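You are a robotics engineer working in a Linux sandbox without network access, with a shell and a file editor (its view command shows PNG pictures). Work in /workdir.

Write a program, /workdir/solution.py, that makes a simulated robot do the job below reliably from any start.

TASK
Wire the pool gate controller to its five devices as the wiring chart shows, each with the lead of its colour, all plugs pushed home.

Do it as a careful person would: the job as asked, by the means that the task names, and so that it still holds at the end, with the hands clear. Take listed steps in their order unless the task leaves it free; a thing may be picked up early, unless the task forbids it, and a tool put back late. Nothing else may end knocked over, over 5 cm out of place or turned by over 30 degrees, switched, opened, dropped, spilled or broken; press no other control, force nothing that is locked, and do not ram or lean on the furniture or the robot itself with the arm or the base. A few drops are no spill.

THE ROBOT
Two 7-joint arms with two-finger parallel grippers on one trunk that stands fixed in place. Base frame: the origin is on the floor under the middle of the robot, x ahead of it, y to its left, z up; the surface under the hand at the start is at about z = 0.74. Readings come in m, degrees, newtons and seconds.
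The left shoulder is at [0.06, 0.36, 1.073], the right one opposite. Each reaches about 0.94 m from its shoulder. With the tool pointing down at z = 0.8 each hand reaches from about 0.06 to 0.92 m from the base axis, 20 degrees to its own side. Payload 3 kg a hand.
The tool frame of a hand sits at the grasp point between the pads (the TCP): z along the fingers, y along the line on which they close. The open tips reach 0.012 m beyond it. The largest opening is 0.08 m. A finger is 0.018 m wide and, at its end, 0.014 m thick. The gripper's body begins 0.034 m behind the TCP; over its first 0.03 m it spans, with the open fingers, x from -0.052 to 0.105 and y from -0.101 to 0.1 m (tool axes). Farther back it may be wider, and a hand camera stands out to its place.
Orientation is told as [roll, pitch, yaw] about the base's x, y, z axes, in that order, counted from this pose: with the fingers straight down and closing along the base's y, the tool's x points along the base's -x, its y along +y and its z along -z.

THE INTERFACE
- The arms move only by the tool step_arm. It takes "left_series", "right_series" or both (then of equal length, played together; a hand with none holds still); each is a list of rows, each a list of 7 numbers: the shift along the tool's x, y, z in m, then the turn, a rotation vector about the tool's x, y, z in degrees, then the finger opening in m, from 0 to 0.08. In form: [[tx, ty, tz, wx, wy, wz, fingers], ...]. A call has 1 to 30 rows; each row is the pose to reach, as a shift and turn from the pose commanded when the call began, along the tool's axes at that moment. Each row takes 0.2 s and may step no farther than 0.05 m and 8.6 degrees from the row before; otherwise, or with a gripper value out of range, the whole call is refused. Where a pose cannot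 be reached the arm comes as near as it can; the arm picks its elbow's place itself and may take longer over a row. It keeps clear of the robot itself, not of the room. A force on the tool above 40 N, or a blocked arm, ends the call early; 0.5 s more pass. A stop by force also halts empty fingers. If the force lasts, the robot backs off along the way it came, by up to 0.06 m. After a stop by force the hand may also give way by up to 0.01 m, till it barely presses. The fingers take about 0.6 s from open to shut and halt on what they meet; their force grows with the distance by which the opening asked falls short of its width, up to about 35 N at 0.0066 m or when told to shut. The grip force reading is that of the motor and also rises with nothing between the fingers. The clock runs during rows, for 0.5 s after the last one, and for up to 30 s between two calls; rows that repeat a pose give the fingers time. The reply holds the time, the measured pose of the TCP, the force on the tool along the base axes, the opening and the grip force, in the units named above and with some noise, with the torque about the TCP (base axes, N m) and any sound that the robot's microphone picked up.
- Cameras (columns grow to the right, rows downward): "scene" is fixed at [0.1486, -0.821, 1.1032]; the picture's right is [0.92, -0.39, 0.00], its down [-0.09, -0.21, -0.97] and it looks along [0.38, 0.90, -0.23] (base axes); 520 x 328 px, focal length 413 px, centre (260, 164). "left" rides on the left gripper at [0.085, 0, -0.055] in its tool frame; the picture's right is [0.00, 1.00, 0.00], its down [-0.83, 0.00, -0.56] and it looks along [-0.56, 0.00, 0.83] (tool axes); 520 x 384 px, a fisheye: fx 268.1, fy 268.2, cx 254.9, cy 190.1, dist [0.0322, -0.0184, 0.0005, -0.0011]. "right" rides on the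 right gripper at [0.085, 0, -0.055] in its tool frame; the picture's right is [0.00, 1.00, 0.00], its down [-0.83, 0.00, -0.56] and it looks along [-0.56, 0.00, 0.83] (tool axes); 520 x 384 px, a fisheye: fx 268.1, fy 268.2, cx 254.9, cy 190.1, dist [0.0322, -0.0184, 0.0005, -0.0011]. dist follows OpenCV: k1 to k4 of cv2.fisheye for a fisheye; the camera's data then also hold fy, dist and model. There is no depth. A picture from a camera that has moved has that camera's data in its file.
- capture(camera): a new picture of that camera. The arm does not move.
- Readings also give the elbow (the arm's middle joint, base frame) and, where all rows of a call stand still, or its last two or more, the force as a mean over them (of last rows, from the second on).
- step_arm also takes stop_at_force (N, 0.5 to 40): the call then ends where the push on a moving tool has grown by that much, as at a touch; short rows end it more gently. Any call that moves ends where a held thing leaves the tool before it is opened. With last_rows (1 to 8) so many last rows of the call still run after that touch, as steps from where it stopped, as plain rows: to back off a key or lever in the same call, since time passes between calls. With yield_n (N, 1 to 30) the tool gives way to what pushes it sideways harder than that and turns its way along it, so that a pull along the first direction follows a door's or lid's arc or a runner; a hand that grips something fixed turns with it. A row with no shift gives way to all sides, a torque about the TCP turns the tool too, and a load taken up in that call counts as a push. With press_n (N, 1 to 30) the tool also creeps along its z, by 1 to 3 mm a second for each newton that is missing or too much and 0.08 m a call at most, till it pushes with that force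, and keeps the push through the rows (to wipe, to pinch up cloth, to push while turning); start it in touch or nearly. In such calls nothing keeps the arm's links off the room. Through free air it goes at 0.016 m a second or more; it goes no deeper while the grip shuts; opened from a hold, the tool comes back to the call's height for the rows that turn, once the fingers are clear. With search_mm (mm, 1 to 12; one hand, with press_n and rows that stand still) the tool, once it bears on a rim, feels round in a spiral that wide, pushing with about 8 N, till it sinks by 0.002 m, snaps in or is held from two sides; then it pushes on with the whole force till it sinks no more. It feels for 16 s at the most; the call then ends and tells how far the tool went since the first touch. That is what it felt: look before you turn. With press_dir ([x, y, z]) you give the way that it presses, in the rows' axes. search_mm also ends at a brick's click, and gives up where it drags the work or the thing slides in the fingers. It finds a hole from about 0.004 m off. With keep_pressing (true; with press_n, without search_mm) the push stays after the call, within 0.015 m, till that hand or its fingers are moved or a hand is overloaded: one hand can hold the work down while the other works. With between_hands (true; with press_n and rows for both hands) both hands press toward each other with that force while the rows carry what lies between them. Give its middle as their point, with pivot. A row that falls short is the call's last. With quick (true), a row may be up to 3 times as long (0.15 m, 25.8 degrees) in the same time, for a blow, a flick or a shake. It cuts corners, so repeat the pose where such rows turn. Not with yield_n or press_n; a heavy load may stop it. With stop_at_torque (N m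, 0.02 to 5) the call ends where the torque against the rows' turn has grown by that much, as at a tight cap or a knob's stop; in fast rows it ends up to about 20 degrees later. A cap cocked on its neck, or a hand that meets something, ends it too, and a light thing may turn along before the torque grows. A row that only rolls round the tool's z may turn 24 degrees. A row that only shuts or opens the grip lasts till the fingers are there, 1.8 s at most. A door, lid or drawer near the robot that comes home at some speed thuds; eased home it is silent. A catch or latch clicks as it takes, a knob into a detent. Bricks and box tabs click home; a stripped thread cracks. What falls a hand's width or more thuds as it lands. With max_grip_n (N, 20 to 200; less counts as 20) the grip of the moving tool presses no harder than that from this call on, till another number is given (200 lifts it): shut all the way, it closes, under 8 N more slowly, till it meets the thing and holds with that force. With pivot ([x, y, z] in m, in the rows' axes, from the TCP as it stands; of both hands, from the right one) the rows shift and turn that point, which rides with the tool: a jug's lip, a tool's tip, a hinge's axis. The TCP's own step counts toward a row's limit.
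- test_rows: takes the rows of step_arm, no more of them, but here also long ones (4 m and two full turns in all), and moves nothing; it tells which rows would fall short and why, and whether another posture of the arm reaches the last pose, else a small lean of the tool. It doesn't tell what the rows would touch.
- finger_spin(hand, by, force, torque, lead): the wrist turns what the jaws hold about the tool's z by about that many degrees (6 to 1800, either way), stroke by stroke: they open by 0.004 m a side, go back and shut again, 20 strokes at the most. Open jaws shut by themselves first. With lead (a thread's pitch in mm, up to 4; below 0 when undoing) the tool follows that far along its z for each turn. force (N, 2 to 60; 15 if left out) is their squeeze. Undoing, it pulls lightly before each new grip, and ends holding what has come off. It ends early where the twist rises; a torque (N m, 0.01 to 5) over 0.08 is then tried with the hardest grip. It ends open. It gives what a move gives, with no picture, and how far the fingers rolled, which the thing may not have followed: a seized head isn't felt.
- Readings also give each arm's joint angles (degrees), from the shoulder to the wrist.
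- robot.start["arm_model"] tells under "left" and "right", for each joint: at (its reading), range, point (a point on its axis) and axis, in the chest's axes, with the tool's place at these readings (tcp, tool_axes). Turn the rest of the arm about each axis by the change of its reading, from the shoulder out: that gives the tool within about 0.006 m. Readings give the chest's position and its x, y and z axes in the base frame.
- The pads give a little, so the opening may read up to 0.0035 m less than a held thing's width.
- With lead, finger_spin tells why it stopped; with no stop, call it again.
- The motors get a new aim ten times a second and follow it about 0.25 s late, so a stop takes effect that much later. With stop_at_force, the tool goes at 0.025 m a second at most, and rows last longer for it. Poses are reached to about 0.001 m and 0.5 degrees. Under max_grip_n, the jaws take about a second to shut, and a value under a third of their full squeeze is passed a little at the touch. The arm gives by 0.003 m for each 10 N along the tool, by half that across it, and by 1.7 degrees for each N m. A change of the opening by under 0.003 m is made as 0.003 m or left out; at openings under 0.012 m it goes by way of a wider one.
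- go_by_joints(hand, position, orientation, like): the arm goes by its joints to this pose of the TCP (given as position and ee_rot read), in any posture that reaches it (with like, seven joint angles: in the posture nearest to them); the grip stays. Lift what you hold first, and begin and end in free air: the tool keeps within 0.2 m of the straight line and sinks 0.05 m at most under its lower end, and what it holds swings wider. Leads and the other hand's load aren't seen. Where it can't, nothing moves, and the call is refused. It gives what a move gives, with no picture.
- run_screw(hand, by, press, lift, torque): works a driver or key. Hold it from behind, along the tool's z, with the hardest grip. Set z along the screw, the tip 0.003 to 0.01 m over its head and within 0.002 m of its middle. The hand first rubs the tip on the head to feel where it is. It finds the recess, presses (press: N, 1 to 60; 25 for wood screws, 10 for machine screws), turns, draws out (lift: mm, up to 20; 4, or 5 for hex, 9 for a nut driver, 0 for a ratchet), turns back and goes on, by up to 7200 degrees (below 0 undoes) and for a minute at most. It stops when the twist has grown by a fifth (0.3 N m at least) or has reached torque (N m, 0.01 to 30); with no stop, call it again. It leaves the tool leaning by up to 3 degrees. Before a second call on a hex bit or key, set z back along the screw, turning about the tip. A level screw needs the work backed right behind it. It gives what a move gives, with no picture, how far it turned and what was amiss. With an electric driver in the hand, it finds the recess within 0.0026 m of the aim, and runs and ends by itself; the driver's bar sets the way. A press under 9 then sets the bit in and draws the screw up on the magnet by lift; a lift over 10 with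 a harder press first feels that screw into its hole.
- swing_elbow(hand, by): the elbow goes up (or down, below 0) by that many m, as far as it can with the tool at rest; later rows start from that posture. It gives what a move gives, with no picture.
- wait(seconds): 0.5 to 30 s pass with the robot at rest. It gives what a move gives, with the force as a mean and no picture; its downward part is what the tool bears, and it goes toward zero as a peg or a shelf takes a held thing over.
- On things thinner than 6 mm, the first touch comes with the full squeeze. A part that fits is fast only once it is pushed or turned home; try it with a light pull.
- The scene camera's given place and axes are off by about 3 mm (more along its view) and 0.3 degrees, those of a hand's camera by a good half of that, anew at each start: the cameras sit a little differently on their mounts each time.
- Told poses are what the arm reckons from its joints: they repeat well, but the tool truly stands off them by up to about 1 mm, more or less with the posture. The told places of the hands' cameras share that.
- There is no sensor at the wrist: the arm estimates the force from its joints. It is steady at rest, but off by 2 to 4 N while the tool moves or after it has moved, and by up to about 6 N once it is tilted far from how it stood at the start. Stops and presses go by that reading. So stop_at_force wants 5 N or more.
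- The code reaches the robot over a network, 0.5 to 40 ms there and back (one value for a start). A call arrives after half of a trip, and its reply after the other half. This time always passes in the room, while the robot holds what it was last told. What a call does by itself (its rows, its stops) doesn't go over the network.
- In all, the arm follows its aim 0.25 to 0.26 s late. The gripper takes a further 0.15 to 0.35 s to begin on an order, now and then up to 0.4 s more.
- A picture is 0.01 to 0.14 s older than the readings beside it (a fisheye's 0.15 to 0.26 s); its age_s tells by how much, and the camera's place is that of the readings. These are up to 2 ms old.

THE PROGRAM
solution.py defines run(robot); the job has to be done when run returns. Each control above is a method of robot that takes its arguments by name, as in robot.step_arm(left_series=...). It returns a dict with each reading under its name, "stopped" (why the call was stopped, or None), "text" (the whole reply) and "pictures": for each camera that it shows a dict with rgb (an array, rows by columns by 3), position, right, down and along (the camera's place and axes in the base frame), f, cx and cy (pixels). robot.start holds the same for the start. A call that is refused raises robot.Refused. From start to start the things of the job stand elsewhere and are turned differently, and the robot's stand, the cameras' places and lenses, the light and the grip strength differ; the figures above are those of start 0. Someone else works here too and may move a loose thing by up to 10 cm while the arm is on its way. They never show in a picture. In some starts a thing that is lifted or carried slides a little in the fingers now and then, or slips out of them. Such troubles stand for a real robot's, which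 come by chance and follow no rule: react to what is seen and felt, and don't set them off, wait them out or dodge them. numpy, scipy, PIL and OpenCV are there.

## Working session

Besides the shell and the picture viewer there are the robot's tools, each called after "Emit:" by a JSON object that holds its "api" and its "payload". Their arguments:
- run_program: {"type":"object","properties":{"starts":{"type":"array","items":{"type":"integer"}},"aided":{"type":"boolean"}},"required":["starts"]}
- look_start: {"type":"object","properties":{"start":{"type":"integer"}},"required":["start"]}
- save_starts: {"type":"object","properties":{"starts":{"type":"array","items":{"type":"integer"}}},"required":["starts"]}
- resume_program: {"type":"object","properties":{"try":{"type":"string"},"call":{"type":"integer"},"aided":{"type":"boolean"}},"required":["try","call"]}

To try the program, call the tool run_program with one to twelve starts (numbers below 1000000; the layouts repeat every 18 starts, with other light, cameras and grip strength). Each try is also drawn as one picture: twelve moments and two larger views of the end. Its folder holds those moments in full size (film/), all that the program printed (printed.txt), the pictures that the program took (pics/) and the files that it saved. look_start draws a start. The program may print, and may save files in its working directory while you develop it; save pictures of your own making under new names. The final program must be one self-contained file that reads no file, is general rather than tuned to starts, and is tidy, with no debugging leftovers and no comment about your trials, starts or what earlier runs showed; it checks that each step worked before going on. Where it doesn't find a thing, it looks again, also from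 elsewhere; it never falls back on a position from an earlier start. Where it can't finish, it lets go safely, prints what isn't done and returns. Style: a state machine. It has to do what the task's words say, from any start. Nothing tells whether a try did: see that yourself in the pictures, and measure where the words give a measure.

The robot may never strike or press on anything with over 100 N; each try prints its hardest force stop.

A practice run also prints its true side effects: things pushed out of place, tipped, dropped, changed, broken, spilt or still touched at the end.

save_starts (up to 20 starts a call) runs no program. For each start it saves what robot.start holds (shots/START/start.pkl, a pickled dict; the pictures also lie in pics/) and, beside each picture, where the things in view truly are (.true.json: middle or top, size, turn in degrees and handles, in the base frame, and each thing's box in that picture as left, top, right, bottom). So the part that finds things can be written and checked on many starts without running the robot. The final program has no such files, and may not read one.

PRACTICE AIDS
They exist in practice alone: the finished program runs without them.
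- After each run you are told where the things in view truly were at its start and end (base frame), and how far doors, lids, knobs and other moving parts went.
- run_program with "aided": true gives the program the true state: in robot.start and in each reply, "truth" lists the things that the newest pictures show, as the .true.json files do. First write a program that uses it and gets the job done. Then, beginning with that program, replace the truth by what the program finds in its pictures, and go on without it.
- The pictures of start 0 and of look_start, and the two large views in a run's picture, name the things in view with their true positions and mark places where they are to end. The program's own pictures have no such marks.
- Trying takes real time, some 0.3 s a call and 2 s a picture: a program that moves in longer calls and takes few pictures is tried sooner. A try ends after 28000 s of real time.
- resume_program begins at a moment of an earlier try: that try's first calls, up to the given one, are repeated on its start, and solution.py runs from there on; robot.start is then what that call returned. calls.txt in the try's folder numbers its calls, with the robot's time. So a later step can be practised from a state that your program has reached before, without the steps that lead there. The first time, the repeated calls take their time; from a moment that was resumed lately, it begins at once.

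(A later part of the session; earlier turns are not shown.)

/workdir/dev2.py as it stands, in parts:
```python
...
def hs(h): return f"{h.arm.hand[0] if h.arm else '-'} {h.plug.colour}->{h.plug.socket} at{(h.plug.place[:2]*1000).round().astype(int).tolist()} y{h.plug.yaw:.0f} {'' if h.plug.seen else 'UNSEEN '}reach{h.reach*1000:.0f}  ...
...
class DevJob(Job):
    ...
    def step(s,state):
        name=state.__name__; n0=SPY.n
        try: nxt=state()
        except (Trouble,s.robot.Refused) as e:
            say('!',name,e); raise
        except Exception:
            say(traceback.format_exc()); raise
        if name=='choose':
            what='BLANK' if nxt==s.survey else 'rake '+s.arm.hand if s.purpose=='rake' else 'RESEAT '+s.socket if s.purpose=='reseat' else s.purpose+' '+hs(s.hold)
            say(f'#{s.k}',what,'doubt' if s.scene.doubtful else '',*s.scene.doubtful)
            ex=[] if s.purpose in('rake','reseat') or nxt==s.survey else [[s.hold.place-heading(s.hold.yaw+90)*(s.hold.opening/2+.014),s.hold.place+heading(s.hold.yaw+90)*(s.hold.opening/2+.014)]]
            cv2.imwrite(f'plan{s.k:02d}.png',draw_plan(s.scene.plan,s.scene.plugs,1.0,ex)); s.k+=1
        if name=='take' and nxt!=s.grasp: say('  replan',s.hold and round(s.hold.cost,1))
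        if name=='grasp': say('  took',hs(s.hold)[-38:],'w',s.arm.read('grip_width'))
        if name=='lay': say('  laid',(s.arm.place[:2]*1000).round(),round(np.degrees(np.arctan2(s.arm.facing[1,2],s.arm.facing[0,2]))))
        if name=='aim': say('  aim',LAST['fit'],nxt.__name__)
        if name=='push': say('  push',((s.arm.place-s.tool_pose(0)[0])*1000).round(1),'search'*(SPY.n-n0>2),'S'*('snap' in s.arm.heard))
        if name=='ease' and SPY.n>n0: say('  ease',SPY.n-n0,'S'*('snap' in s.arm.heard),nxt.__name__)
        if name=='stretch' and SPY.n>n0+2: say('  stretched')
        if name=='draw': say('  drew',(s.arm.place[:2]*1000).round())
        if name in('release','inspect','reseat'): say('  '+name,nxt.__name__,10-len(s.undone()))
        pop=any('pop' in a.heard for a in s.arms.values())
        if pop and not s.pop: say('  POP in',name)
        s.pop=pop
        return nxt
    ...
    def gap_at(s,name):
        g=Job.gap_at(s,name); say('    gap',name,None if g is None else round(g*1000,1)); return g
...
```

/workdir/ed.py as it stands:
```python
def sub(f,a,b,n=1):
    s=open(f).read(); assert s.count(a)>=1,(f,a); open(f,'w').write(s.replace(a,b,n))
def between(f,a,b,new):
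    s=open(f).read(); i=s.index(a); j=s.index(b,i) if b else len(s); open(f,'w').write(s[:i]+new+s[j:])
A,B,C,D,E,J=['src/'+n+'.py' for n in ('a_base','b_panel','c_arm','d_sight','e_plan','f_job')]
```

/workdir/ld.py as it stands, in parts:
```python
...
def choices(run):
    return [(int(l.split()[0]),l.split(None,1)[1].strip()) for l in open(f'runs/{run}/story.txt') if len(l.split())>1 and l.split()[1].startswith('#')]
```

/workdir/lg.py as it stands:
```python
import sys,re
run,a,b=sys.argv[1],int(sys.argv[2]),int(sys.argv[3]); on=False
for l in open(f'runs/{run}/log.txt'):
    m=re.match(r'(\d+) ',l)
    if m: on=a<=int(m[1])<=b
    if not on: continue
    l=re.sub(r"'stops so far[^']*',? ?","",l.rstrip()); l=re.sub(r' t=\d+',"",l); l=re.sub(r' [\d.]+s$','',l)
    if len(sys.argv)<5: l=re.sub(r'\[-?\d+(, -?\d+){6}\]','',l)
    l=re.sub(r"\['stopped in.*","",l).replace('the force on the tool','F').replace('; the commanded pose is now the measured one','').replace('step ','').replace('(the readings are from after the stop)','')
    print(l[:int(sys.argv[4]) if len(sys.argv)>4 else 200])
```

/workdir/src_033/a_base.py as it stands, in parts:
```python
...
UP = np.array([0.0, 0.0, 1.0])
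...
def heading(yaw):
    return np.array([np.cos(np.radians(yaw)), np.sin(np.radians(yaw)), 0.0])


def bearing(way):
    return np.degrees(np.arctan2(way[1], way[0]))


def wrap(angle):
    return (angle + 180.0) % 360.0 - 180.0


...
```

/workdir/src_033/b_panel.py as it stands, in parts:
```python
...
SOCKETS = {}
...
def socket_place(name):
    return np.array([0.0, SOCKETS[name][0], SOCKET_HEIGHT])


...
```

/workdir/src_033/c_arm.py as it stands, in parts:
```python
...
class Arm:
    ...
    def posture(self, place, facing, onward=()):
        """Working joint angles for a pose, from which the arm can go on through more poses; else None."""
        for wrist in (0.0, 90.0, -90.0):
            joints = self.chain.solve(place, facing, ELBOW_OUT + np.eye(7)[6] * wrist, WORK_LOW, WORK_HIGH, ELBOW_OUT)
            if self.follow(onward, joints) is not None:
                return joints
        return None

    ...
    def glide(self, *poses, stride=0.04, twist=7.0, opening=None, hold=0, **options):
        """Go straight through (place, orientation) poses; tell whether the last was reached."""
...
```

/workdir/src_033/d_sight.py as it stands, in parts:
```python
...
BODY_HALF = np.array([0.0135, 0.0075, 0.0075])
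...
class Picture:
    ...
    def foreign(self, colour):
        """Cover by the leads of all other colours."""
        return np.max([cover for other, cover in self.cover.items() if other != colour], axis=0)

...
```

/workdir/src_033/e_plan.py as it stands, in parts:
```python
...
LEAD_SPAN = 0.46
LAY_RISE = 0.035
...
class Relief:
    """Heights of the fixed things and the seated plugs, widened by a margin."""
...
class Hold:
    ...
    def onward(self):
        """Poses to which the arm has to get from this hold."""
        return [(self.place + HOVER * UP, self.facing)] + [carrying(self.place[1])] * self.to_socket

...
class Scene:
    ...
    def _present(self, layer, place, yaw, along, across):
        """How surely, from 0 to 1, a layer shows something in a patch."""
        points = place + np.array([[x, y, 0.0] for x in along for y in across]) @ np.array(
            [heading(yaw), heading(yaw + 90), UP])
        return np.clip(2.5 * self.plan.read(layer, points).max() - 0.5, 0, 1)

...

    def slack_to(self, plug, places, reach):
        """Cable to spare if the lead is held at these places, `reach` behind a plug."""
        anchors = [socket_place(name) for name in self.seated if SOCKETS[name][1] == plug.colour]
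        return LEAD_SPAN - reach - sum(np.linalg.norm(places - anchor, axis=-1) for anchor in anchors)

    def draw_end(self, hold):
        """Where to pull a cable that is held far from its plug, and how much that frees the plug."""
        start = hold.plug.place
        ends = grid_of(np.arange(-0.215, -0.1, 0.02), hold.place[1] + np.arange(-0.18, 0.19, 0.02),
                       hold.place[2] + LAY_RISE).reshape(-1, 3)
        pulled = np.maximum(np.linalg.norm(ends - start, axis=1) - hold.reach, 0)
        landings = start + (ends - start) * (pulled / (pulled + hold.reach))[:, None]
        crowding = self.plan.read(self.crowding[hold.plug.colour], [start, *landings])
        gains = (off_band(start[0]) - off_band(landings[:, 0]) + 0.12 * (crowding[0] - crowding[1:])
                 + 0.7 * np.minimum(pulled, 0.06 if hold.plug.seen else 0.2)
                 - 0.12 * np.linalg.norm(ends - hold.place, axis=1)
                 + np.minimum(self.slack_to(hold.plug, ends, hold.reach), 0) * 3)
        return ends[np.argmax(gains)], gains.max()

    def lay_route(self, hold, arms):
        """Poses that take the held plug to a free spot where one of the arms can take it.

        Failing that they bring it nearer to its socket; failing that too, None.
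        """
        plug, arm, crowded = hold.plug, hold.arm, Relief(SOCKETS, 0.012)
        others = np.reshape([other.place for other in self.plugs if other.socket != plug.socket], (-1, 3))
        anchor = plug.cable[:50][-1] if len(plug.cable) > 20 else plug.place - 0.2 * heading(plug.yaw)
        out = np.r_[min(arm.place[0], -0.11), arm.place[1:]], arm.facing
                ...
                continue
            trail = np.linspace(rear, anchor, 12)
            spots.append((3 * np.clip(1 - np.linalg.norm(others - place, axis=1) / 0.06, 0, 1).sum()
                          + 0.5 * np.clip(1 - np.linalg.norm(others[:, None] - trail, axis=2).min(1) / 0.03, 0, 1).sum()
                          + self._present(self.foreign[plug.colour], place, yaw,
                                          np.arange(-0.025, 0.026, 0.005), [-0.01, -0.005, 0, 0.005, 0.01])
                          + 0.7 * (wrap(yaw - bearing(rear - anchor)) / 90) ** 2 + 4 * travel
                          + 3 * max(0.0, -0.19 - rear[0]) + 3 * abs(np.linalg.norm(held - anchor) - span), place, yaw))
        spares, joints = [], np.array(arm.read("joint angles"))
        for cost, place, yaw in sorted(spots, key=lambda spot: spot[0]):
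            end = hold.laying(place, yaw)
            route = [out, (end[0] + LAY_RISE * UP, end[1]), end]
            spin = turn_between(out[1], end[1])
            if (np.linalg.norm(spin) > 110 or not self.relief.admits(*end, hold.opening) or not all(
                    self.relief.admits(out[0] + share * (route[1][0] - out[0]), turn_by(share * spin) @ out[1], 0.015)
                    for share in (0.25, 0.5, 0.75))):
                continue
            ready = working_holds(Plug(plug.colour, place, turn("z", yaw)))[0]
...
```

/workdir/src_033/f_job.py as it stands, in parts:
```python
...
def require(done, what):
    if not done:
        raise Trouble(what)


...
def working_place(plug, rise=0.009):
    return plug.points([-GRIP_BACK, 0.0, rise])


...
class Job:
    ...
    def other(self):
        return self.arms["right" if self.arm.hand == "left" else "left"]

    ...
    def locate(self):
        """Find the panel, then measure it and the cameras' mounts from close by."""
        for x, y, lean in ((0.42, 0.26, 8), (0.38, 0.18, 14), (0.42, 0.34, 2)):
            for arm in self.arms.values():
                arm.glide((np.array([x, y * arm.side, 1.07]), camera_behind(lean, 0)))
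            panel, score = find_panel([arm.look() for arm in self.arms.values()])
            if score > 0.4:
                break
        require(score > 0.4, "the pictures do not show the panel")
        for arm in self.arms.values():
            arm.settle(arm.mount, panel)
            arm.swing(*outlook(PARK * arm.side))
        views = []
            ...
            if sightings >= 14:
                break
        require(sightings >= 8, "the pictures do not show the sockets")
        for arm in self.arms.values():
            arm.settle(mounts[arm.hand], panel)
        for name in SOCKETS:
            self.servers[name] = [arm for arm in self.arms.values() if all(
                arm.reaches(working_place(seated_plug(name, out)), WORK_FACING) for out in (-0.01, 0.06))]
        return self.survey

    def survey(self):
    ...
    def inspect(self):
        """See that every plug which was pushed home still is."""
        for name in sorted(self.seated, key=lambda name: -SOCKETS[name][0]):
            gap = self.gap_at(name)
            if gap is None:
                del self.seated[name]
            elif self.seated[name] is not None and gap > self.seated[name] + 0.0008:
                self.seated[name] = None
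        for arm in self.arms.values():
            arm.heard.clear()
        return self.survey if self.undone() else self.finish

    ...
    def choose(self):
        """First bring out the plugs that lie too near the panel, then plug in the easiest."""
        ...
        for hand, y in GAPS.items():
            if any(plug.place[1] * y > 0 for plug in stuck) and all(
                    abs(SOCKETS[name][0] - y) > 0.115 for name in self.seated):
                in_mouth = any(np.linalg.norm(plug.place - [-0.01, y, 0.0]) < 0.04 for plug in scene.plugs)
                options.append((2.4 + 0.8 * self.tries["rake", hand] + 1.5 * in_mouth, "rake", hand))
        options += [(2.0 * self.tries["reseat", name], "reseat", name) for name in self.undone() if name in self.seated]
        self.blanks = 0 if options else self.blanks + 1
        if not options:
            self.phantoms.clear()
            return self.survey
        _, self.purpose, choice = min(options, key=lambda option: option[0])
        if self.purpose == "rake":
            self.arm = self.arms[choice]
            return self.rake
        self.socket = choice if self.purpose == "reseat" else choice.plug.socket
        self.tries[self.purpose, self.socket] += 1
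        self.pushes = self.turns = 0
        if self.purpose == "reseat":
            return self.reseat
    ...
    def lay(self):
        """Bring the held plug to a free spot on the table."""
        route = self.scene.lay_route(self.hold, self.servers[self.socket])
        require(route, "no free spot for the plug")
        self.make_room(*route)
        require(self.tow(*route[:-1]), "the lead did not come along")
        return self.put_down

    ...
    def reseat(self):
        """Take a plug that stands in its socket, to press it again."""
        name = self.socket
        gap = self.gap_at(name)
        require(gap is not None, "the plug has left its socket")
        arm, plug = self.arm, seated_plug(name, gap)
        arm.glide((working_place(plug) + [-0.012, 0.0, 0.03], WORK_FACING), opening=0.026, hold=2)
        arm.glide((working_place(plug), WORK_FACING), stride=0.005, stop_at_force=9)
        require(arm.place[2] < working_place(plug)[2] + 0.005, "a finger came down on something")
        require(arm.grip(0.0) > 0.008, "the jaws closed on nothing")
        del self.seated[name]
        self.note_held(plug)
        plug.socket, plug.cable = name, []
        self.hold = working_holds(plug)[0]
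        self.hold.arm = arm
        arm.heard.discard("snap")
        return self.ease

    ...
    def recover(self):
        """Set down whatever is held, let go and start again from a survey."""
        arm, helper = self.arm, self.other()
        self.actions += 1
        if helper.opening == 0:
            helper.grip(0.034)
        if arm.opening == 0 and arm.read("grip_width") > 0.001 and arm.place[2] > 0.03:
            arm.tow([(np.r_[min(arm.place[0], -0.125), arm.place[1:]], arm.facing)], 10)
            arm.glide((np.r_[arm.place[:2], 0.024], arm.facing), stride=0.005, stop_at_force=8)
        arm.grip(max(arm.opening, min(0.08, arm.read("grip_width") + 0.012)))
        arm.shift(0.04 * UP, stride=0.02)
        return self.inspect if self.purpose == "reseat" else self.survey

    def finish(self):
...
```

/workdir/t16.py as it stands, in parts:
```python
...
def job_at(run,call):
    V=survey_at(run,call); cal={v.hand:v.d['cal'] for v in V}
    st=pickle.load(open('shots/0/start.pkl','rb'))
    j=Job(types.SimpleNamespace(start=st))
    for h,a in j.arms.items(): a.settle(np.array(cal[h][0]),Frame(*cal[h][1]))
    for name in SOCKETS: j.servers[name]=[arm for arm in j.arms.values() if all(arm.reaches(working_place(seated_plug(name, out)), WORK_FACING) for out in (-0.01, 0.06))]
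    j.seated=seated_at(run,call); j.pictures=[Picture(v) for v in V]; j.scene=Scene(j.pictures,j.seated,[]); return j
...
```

```bash
cd /workdir && grep -h "blocked" runs/033_*/log.txt runs/027_*/log.txt | cut -c95-330 | head; grep -n "WORK_LOW\|WORK_HIGH\|ELBOW_OUT =" src/a_base.py; python lg.py 033_start54 620 626 400 | cut -c1-260; python - <<'E'
import re,glob,numpy as np
J=[]
for f in glob.glob('/workdir/runs/033_*/log.txt')+glob.glob('/workdir/runs/027_*/log.txt'):
    for l in open(f):
        m=re.search(r'\[(-?\d+(, -?\d+){6})\]',l)
        if m: J.append(eval(m[1]))
J=np.array(J); print(np.percentile(J[:,3],[50,90,99,99.8,100]),(J[:,3]>158).sum())
E
```

```text
-139, 4, 120, 164, -102, 30, -33] stopped in row 4 (left hand): the arm was blocked (arm near the robot's body); the commanded pose is now the measured one ['stops so far: 1', "stopped in row 4 (left hand): the arm was blocked (arm near
 [-120, 16, 121, 169, -60, -9, -144] stopped in row 15 (left hand): the arm was blocked (arm near the robot's body); the commanded pose is now the measured one ['stops so far: 2', "stopped in row 15 (left hand): the arm was blocked (arm
187:ELBOW_OUT = np.array([-55.0, 52.0, 62.0, 130.0, -90.0, 55.0, -45.0])
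188:WORK_LOW = np.array([-150.0, 15.0, -20.0, 25.0, -156.0, 12.0, -195.0])
189:WORK_HIGH = np.array([60.0, 92.0, 150.0, 167.0, 30.0, 160.0, 108.0])
620 go_b left [0.4768, 0.2249, 0.9415] [-0.3, 11.7, -0.2] F [-0.2, -0.1, -0.8] w 0.0602 [-75, 36, 93, 138, -35, 62, 44]  []
621 go_b left [0.4773, 0.4001, 0.9408] [-0.2, 9.9, 0.0] F [1.1, 0.1, -0.1] w 0.0602 [-100, 44, 97, 141, -46, 68, 30]  []
623 capture left
#18 plug in l red->POWER at[-191, 128] y-68 reach8 hy-68 l35 g2 o28 c0.0
624 go_b left [0.4435, 0.2923, 0.9358] [10.7, -5.7, -123.9] F [0.9, 1.1, 1.9] w 0.0602 [-105, 50, 103, 157, -58, 46, -78]  []
624 go_by_joints REFUSED it found no way there; nothing moved
625 left [0.4102, 0.1853, 0.9303] [0.2, 35.0, 111.9] F [1.1, 1.4, -0.7] w 0.0602 [-96, 38, 95, 168, -48, 6, -205]  []
626 left [0.4096, 0.1846, 0.9073] [0.3, 35.0, 112.1] F [0.2, -0.8, -2.0] w 0.0602 [-88, 32, 88, 168, -44, -1, -208]  []
! take no way down to the place
[114.    137.    152.    159.088 170.   ] 27
```

```bash
cd /workdir && cat > p3.py <<'E'
from ed import *
sub(A,"150.0, 167.0, 30.0","150.0, 161.0, 30.0")
between(E,'''    def slack_to(self''','''    def draw_end''','''    def anchors(self, plug):
        """The place at which a plug's lead is plugged in already, if there is one."""
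        return [socket_place(name) for name in self.seated if SOCKETS[name][1] == plug.colour]

    def other_end(self, plug):
        """Where the other end of a plug's lead is, as far as is known."""
        loose = [other.place for other in self.plugs if other.colour == plug.colour and other.socket != plug.socket]
        return [*self.anchors(plug), *loose, plug.place - 0.3 * heading(plug.yaw)][0]

    def slack_to(self, plug, places, reach):
        """Cable to spare if the lead is held at these places, `reach` behind a plug."""
        return LEAD_SPAN - reach - sum(np.linalg.norm(places - anchor, axis=-1) for anchor in self.anchors(plug))

''')
between(E,'''    def lay_route(self''','''        spares, joints = [], np''','''    def _spots(self, hold, urge):
        """Places and yaws at which the held plug might be laid, the cheapest first, with their costs."""
        plug, hand, far_end = hold.plug, hold.arm.place, self.other_end(hold.plug)
        others = np.reshape([other.place for other in self.plugs if other.socket != plug.socket], (-1, 3))
        pivot = plug.cable[:50][-1] if len(plug.cable) > 20 else far_end
        spots = []
        for x, y, yaw in itertools.product(np.arange(-0.11, -0.225, -0.015), np.arange(-0.48, 0.49, 0.02),
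                                           range(-100, 101, 20)):
            place = np.array([x, y, BODY_HALF[2]])
            rear, held = place - (hold.reach + 0.04) * heading(yaw), place - hold.reach * heading(yaw)
            travel = np.linalg.norm(held - hand)
            if travel > 0.24 or rear[0] < -0.245 or self.slack_to(plug, rear, hold.reach + 0.02) < 0:
                continue
            trail = np.linspace(rear, pivot, 12)
            crowding = (3 * np.clip(1 - np.linalg.norm(others - place, axis=1) / 0.06, 0, 1).sum()
                        + 0.5 * np.clip(1 - np.linalg.norm(others[:, None] - trail, axis=2).min(1) / 0.03, 0, 1).sum()
                        + self._present(self.foreign[plug.colour], place, yaw,
                                        np.arange(-0.025, 0.026, 0.005), [-0.01, -0.005, 0, 0.005, 0.01]))
            strain = (0.35 * sum((wrap(yaw - bearing(rear - end)) / 90) ** 2 for end in (pivot, far_end))
                      + 3 * abs(np.linalg.norm(held - pivot) - np.linalg.norm(hand - pivot)))
            spots.append((crowding + strain + 4 * travel + 3 * max(0.0, -0.19 - rear[0])
                          + urge * abs(y - SOCKETS[plug.socket][0]), place, yaw))
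        return sorted(spots, key=lambda spot: spot[0])

    def lay_route(self, hold, arms, urge):
        """Poses that take the held plug to a free spot where one of the arms can take it.

        `urge` is the cost of each metre between that spot and the plug's socket.
        Failing such a spot they bring it nearer to its socket; failing that too, None.
        """
        plug, arm, crowded = hold.plug, hold.arm, Relief(SOCKETS, 0.012)
        out = np.r_[min(arm.place[0], -0.11), arm.place[1:]], arm.facing
''')
sub(E,"for cost, place, yaw in sorted(spots, key=lambda spot: spot[0]):","for cost, place, yaw in self._spots(hold, urge):")
sub(J,'''        """Bring the held plug to a free spot on the table."""
        route = self.scene.lay_route(self.hold, self.servers[self.socket])
''','''        """Bring the held plug to a free spot on the table: the more often it has been moved, the nearer its socket."""
        urge = 1.0 + 3.0 * max(self.tries["move", self.socket] - 1, 0)
        route = self.scene.lay_route(self.hold, self.servers[self.socket], urge)
''')
between(J,'''        """See that every plug which''','''        for arm in self.arms.values():
            arm.heard.clear()''','''        """See that every plug which was pushed home still is; if one is missing, look at the other sockets too."""
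        for name in sorted(SOCKETS if self.blanks else self.seated, key=lambda name: -SOCKETS[name][0]):
            gap = self.gap_at(name)
            if gap is None:
                self.seated.pop(name, None)
            elif self.seated.get(name) is None or gap > self.seated[name] + 0.001:
                self.seated[name] = None
''')
sub(J,'''            self.phantoms.clear()
            return self.survey
''','''            self.phantoms.clear()
            return self.inspect if self.blanks == 2 else self.survey
''')
sub(J,'''        require(gap is not None, "the plug has left its socket")
''','''        if gap is None:
            del self.seated[name]
            return self.survey
''')
sub(J,"WORK_FACING), opening=0.026, hold=2)\n        arm.glide((working_place(plug), WORK","WORK_FACING), opening=0.035, hold=2)\n        arm.glide((working_place(plug), WORK")
sub(J,'''        return self.inspect if self.purpose == "reseat" else self.survey
''','''        return self.survey
''')
sub('dev2.py',"what='BLANK' if nxt==s.survey else","what='BLANK' if s.blanks else")
sub('dev2.py',"or nxt==s.survey else [[","or s.blanks else [[")
E
python p3.py; cat > t22.py <<'E'
from t16 import *
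for a in sys.argv[1:]:
    run,call=a.split(':'); j=job_at(run,int(call)); j.choose(); h=j.hold; arm=h.arm
    arm.place,arm.facing=h.place+LAY_RISE*UP,h.facing
    q=arm.posture(h.place,h.facing,h.onward()); arm.reply=dict(arm.reply); arm.reply[arm.hand+'_joint angles']=q
    out=[]
    for urge in (1,4,7,10):
        r=j.scene.lay_route(h,j.servers[h.plug.socket],urge); out.append(r and ((r[-1][0][:2]*1000).round().tolist(),round(bearing(r[-1][1][:,2]))))
    print(a[4:],hs(h)[:75],out)
E
python t22.py 033_start63:41 033_start63:64 033_start63:88 033_start63:276 033_start63:334 033_start63:387 033_start63:1612; python - <<'E'
from t16 import *
for r in ('033_start54','033_start50','033_start65','027_start43'):
    j=job_at(r,choices(r)[0][0]); print({n:''.join(a.hand[0] for a in v) for n,v in j.servers.items()})
E
```

```text
start63:41 l red->power supply at[-108, 159] y109 reach8 hy109 l15 g2 o28 c0.2 [([-184.0, 152.0], 100), ([-184.0, 152.0], 100), ([-199.0, 312.0], 100), ([-199.0, 312.0], 100)]
start63:64 r red->POWER at[-71, -390] y-89 reach71 hy-37 l35 g1 o23 c0.8 [([-158.0, -310.0], -100), ([-188.0, -230.0], -100), ([-188.0, -230.0], -100), ([-188.0, -210.0], -100)]
start63:88 l orange->STRIKE at[-19, 445] y79 reach-4 hy-93 l35 g2 o32 c0.9 [([-109.0, 464.0], -100), ([-109.0, 464.0], -100), ([-186.0, 404.0], -80), ([-216.0, 324.0], -80)]
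start63:276 r blue->READER at[-115, -292] y-79 reach-4 hy-79 l35 g6 o28 c0.6 [([-186.0, -224.0], -100), ([-186.0, -224.0], -100), ([-186.0, -224.0], -100), ([-186.0, -224.0], -100)]
start63:334 l red->power supply at[-102, 59] y177 reach-4 hy-3 l35 g2 o28 c0.7 [([-216.0, 24.0], -80), ([-216.0, 44.0], -80), ([-216.0, 44.0], -80), ([-216.0, 44.0], -80)]
start63:387 l red->power supply at[-199, 10] y-108 reach8 hy-108 l35 g2 o22 c0.1 [([-126.0, -192.0], -80), ([-126.0, -192.0], -80), ([-126.0, -192.0], -80), ([-126.0, -192.0], -80)]
start63:1612 r red->power supply at[-170, -114] y-104 reach8 hy-104 l35 g2 o28 c0.0 [([-171.0, -112.0], -80), ([-171.0, -112.0], -80), ([-171.0, -92.0], -80), ([-118.0, 120.0], 0)]
{'exit button': 'lr', 'EXIT': 'lr', 'power supply': 'l', 'POWER': 'lr', 'network box': 'r', 'NETWORK': 'lr', 'gate strike': 'lr', 'STRIKE': 'lr', 'card reader': 'lr', 'READER': 'lr'}
{'exit button': 'lr', 'EXIT': 'lr', 'power supply': 'l', 'POWER': 'lr', 'network box': 'r', 'NETWORK': 'lr', 'gate strike': 'lr', 'STRIKE': 'lr', 'card reader': 'lr', 'READER': 'lr'}
{'exit button': 'lr', 'EXIT': 'l', 'power supply': 'l', 'POWER': 'l', 'network box': 'r', 'NETWORK': 'lr', 'gate strike': 'r', 'STRIKE': 'lr', 'card reader': 'l', 'READER': 'lr'}
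{'exit button': 'lr', 'EXIT': 'l', 'power supply': 'l', 'POWER': 'lr', 'network box': 'lr', 'NETWORK': 'lr', 'gate strike': 'lr', 'STRIKE': 'lr', 'card reader': 'l', 'READER': 'lr'}
```

```bash
cd /workdir; ls; wc -l src/*; cat mk.sh
```

```text
aims.py
cal.pkl
cand.pkl
crop.py
dev.py
dev2.py
e0.py
e1.py
e2.py
e3.py
ed.py
exp1.py
geo.py
kin.py
lastpic.py
ld.py
lg.py
lib0.py
mk.sh
mont.py
ov.py
p1.py
p2.py
p3.py
pics
pp.pkl
rs.py
runs
shots
solution.py
src
src_017
src_020
src_026
src_027
src_033
st.py
start0
sv.py
t1.py
t10.py
t11.py
t12.py
t13.py
t14.py
t15.py
t16.py
t17.py
t18.py
t19.py
t2.py
t20.py
t21.py
t22.py
t3.py
t4.py
t5.py
t6.py
t7.py
t8.py
t9.py
v
w1.py
w2.py
w3.py
w4.py
w5.py
w6.py
x1.py
x2.py
x2.sh
x2b.py
xp.py
xr.py
  232 src/a_base.py
  161 src/b_panel.py
  150 src/c_arm.py
  301 src/d_sight.py
  306 src/e_plan.py
  561 src/f_job.py
 1711 total
cat src/[a-f]_*.py dev.py "$@" > solution.py
```

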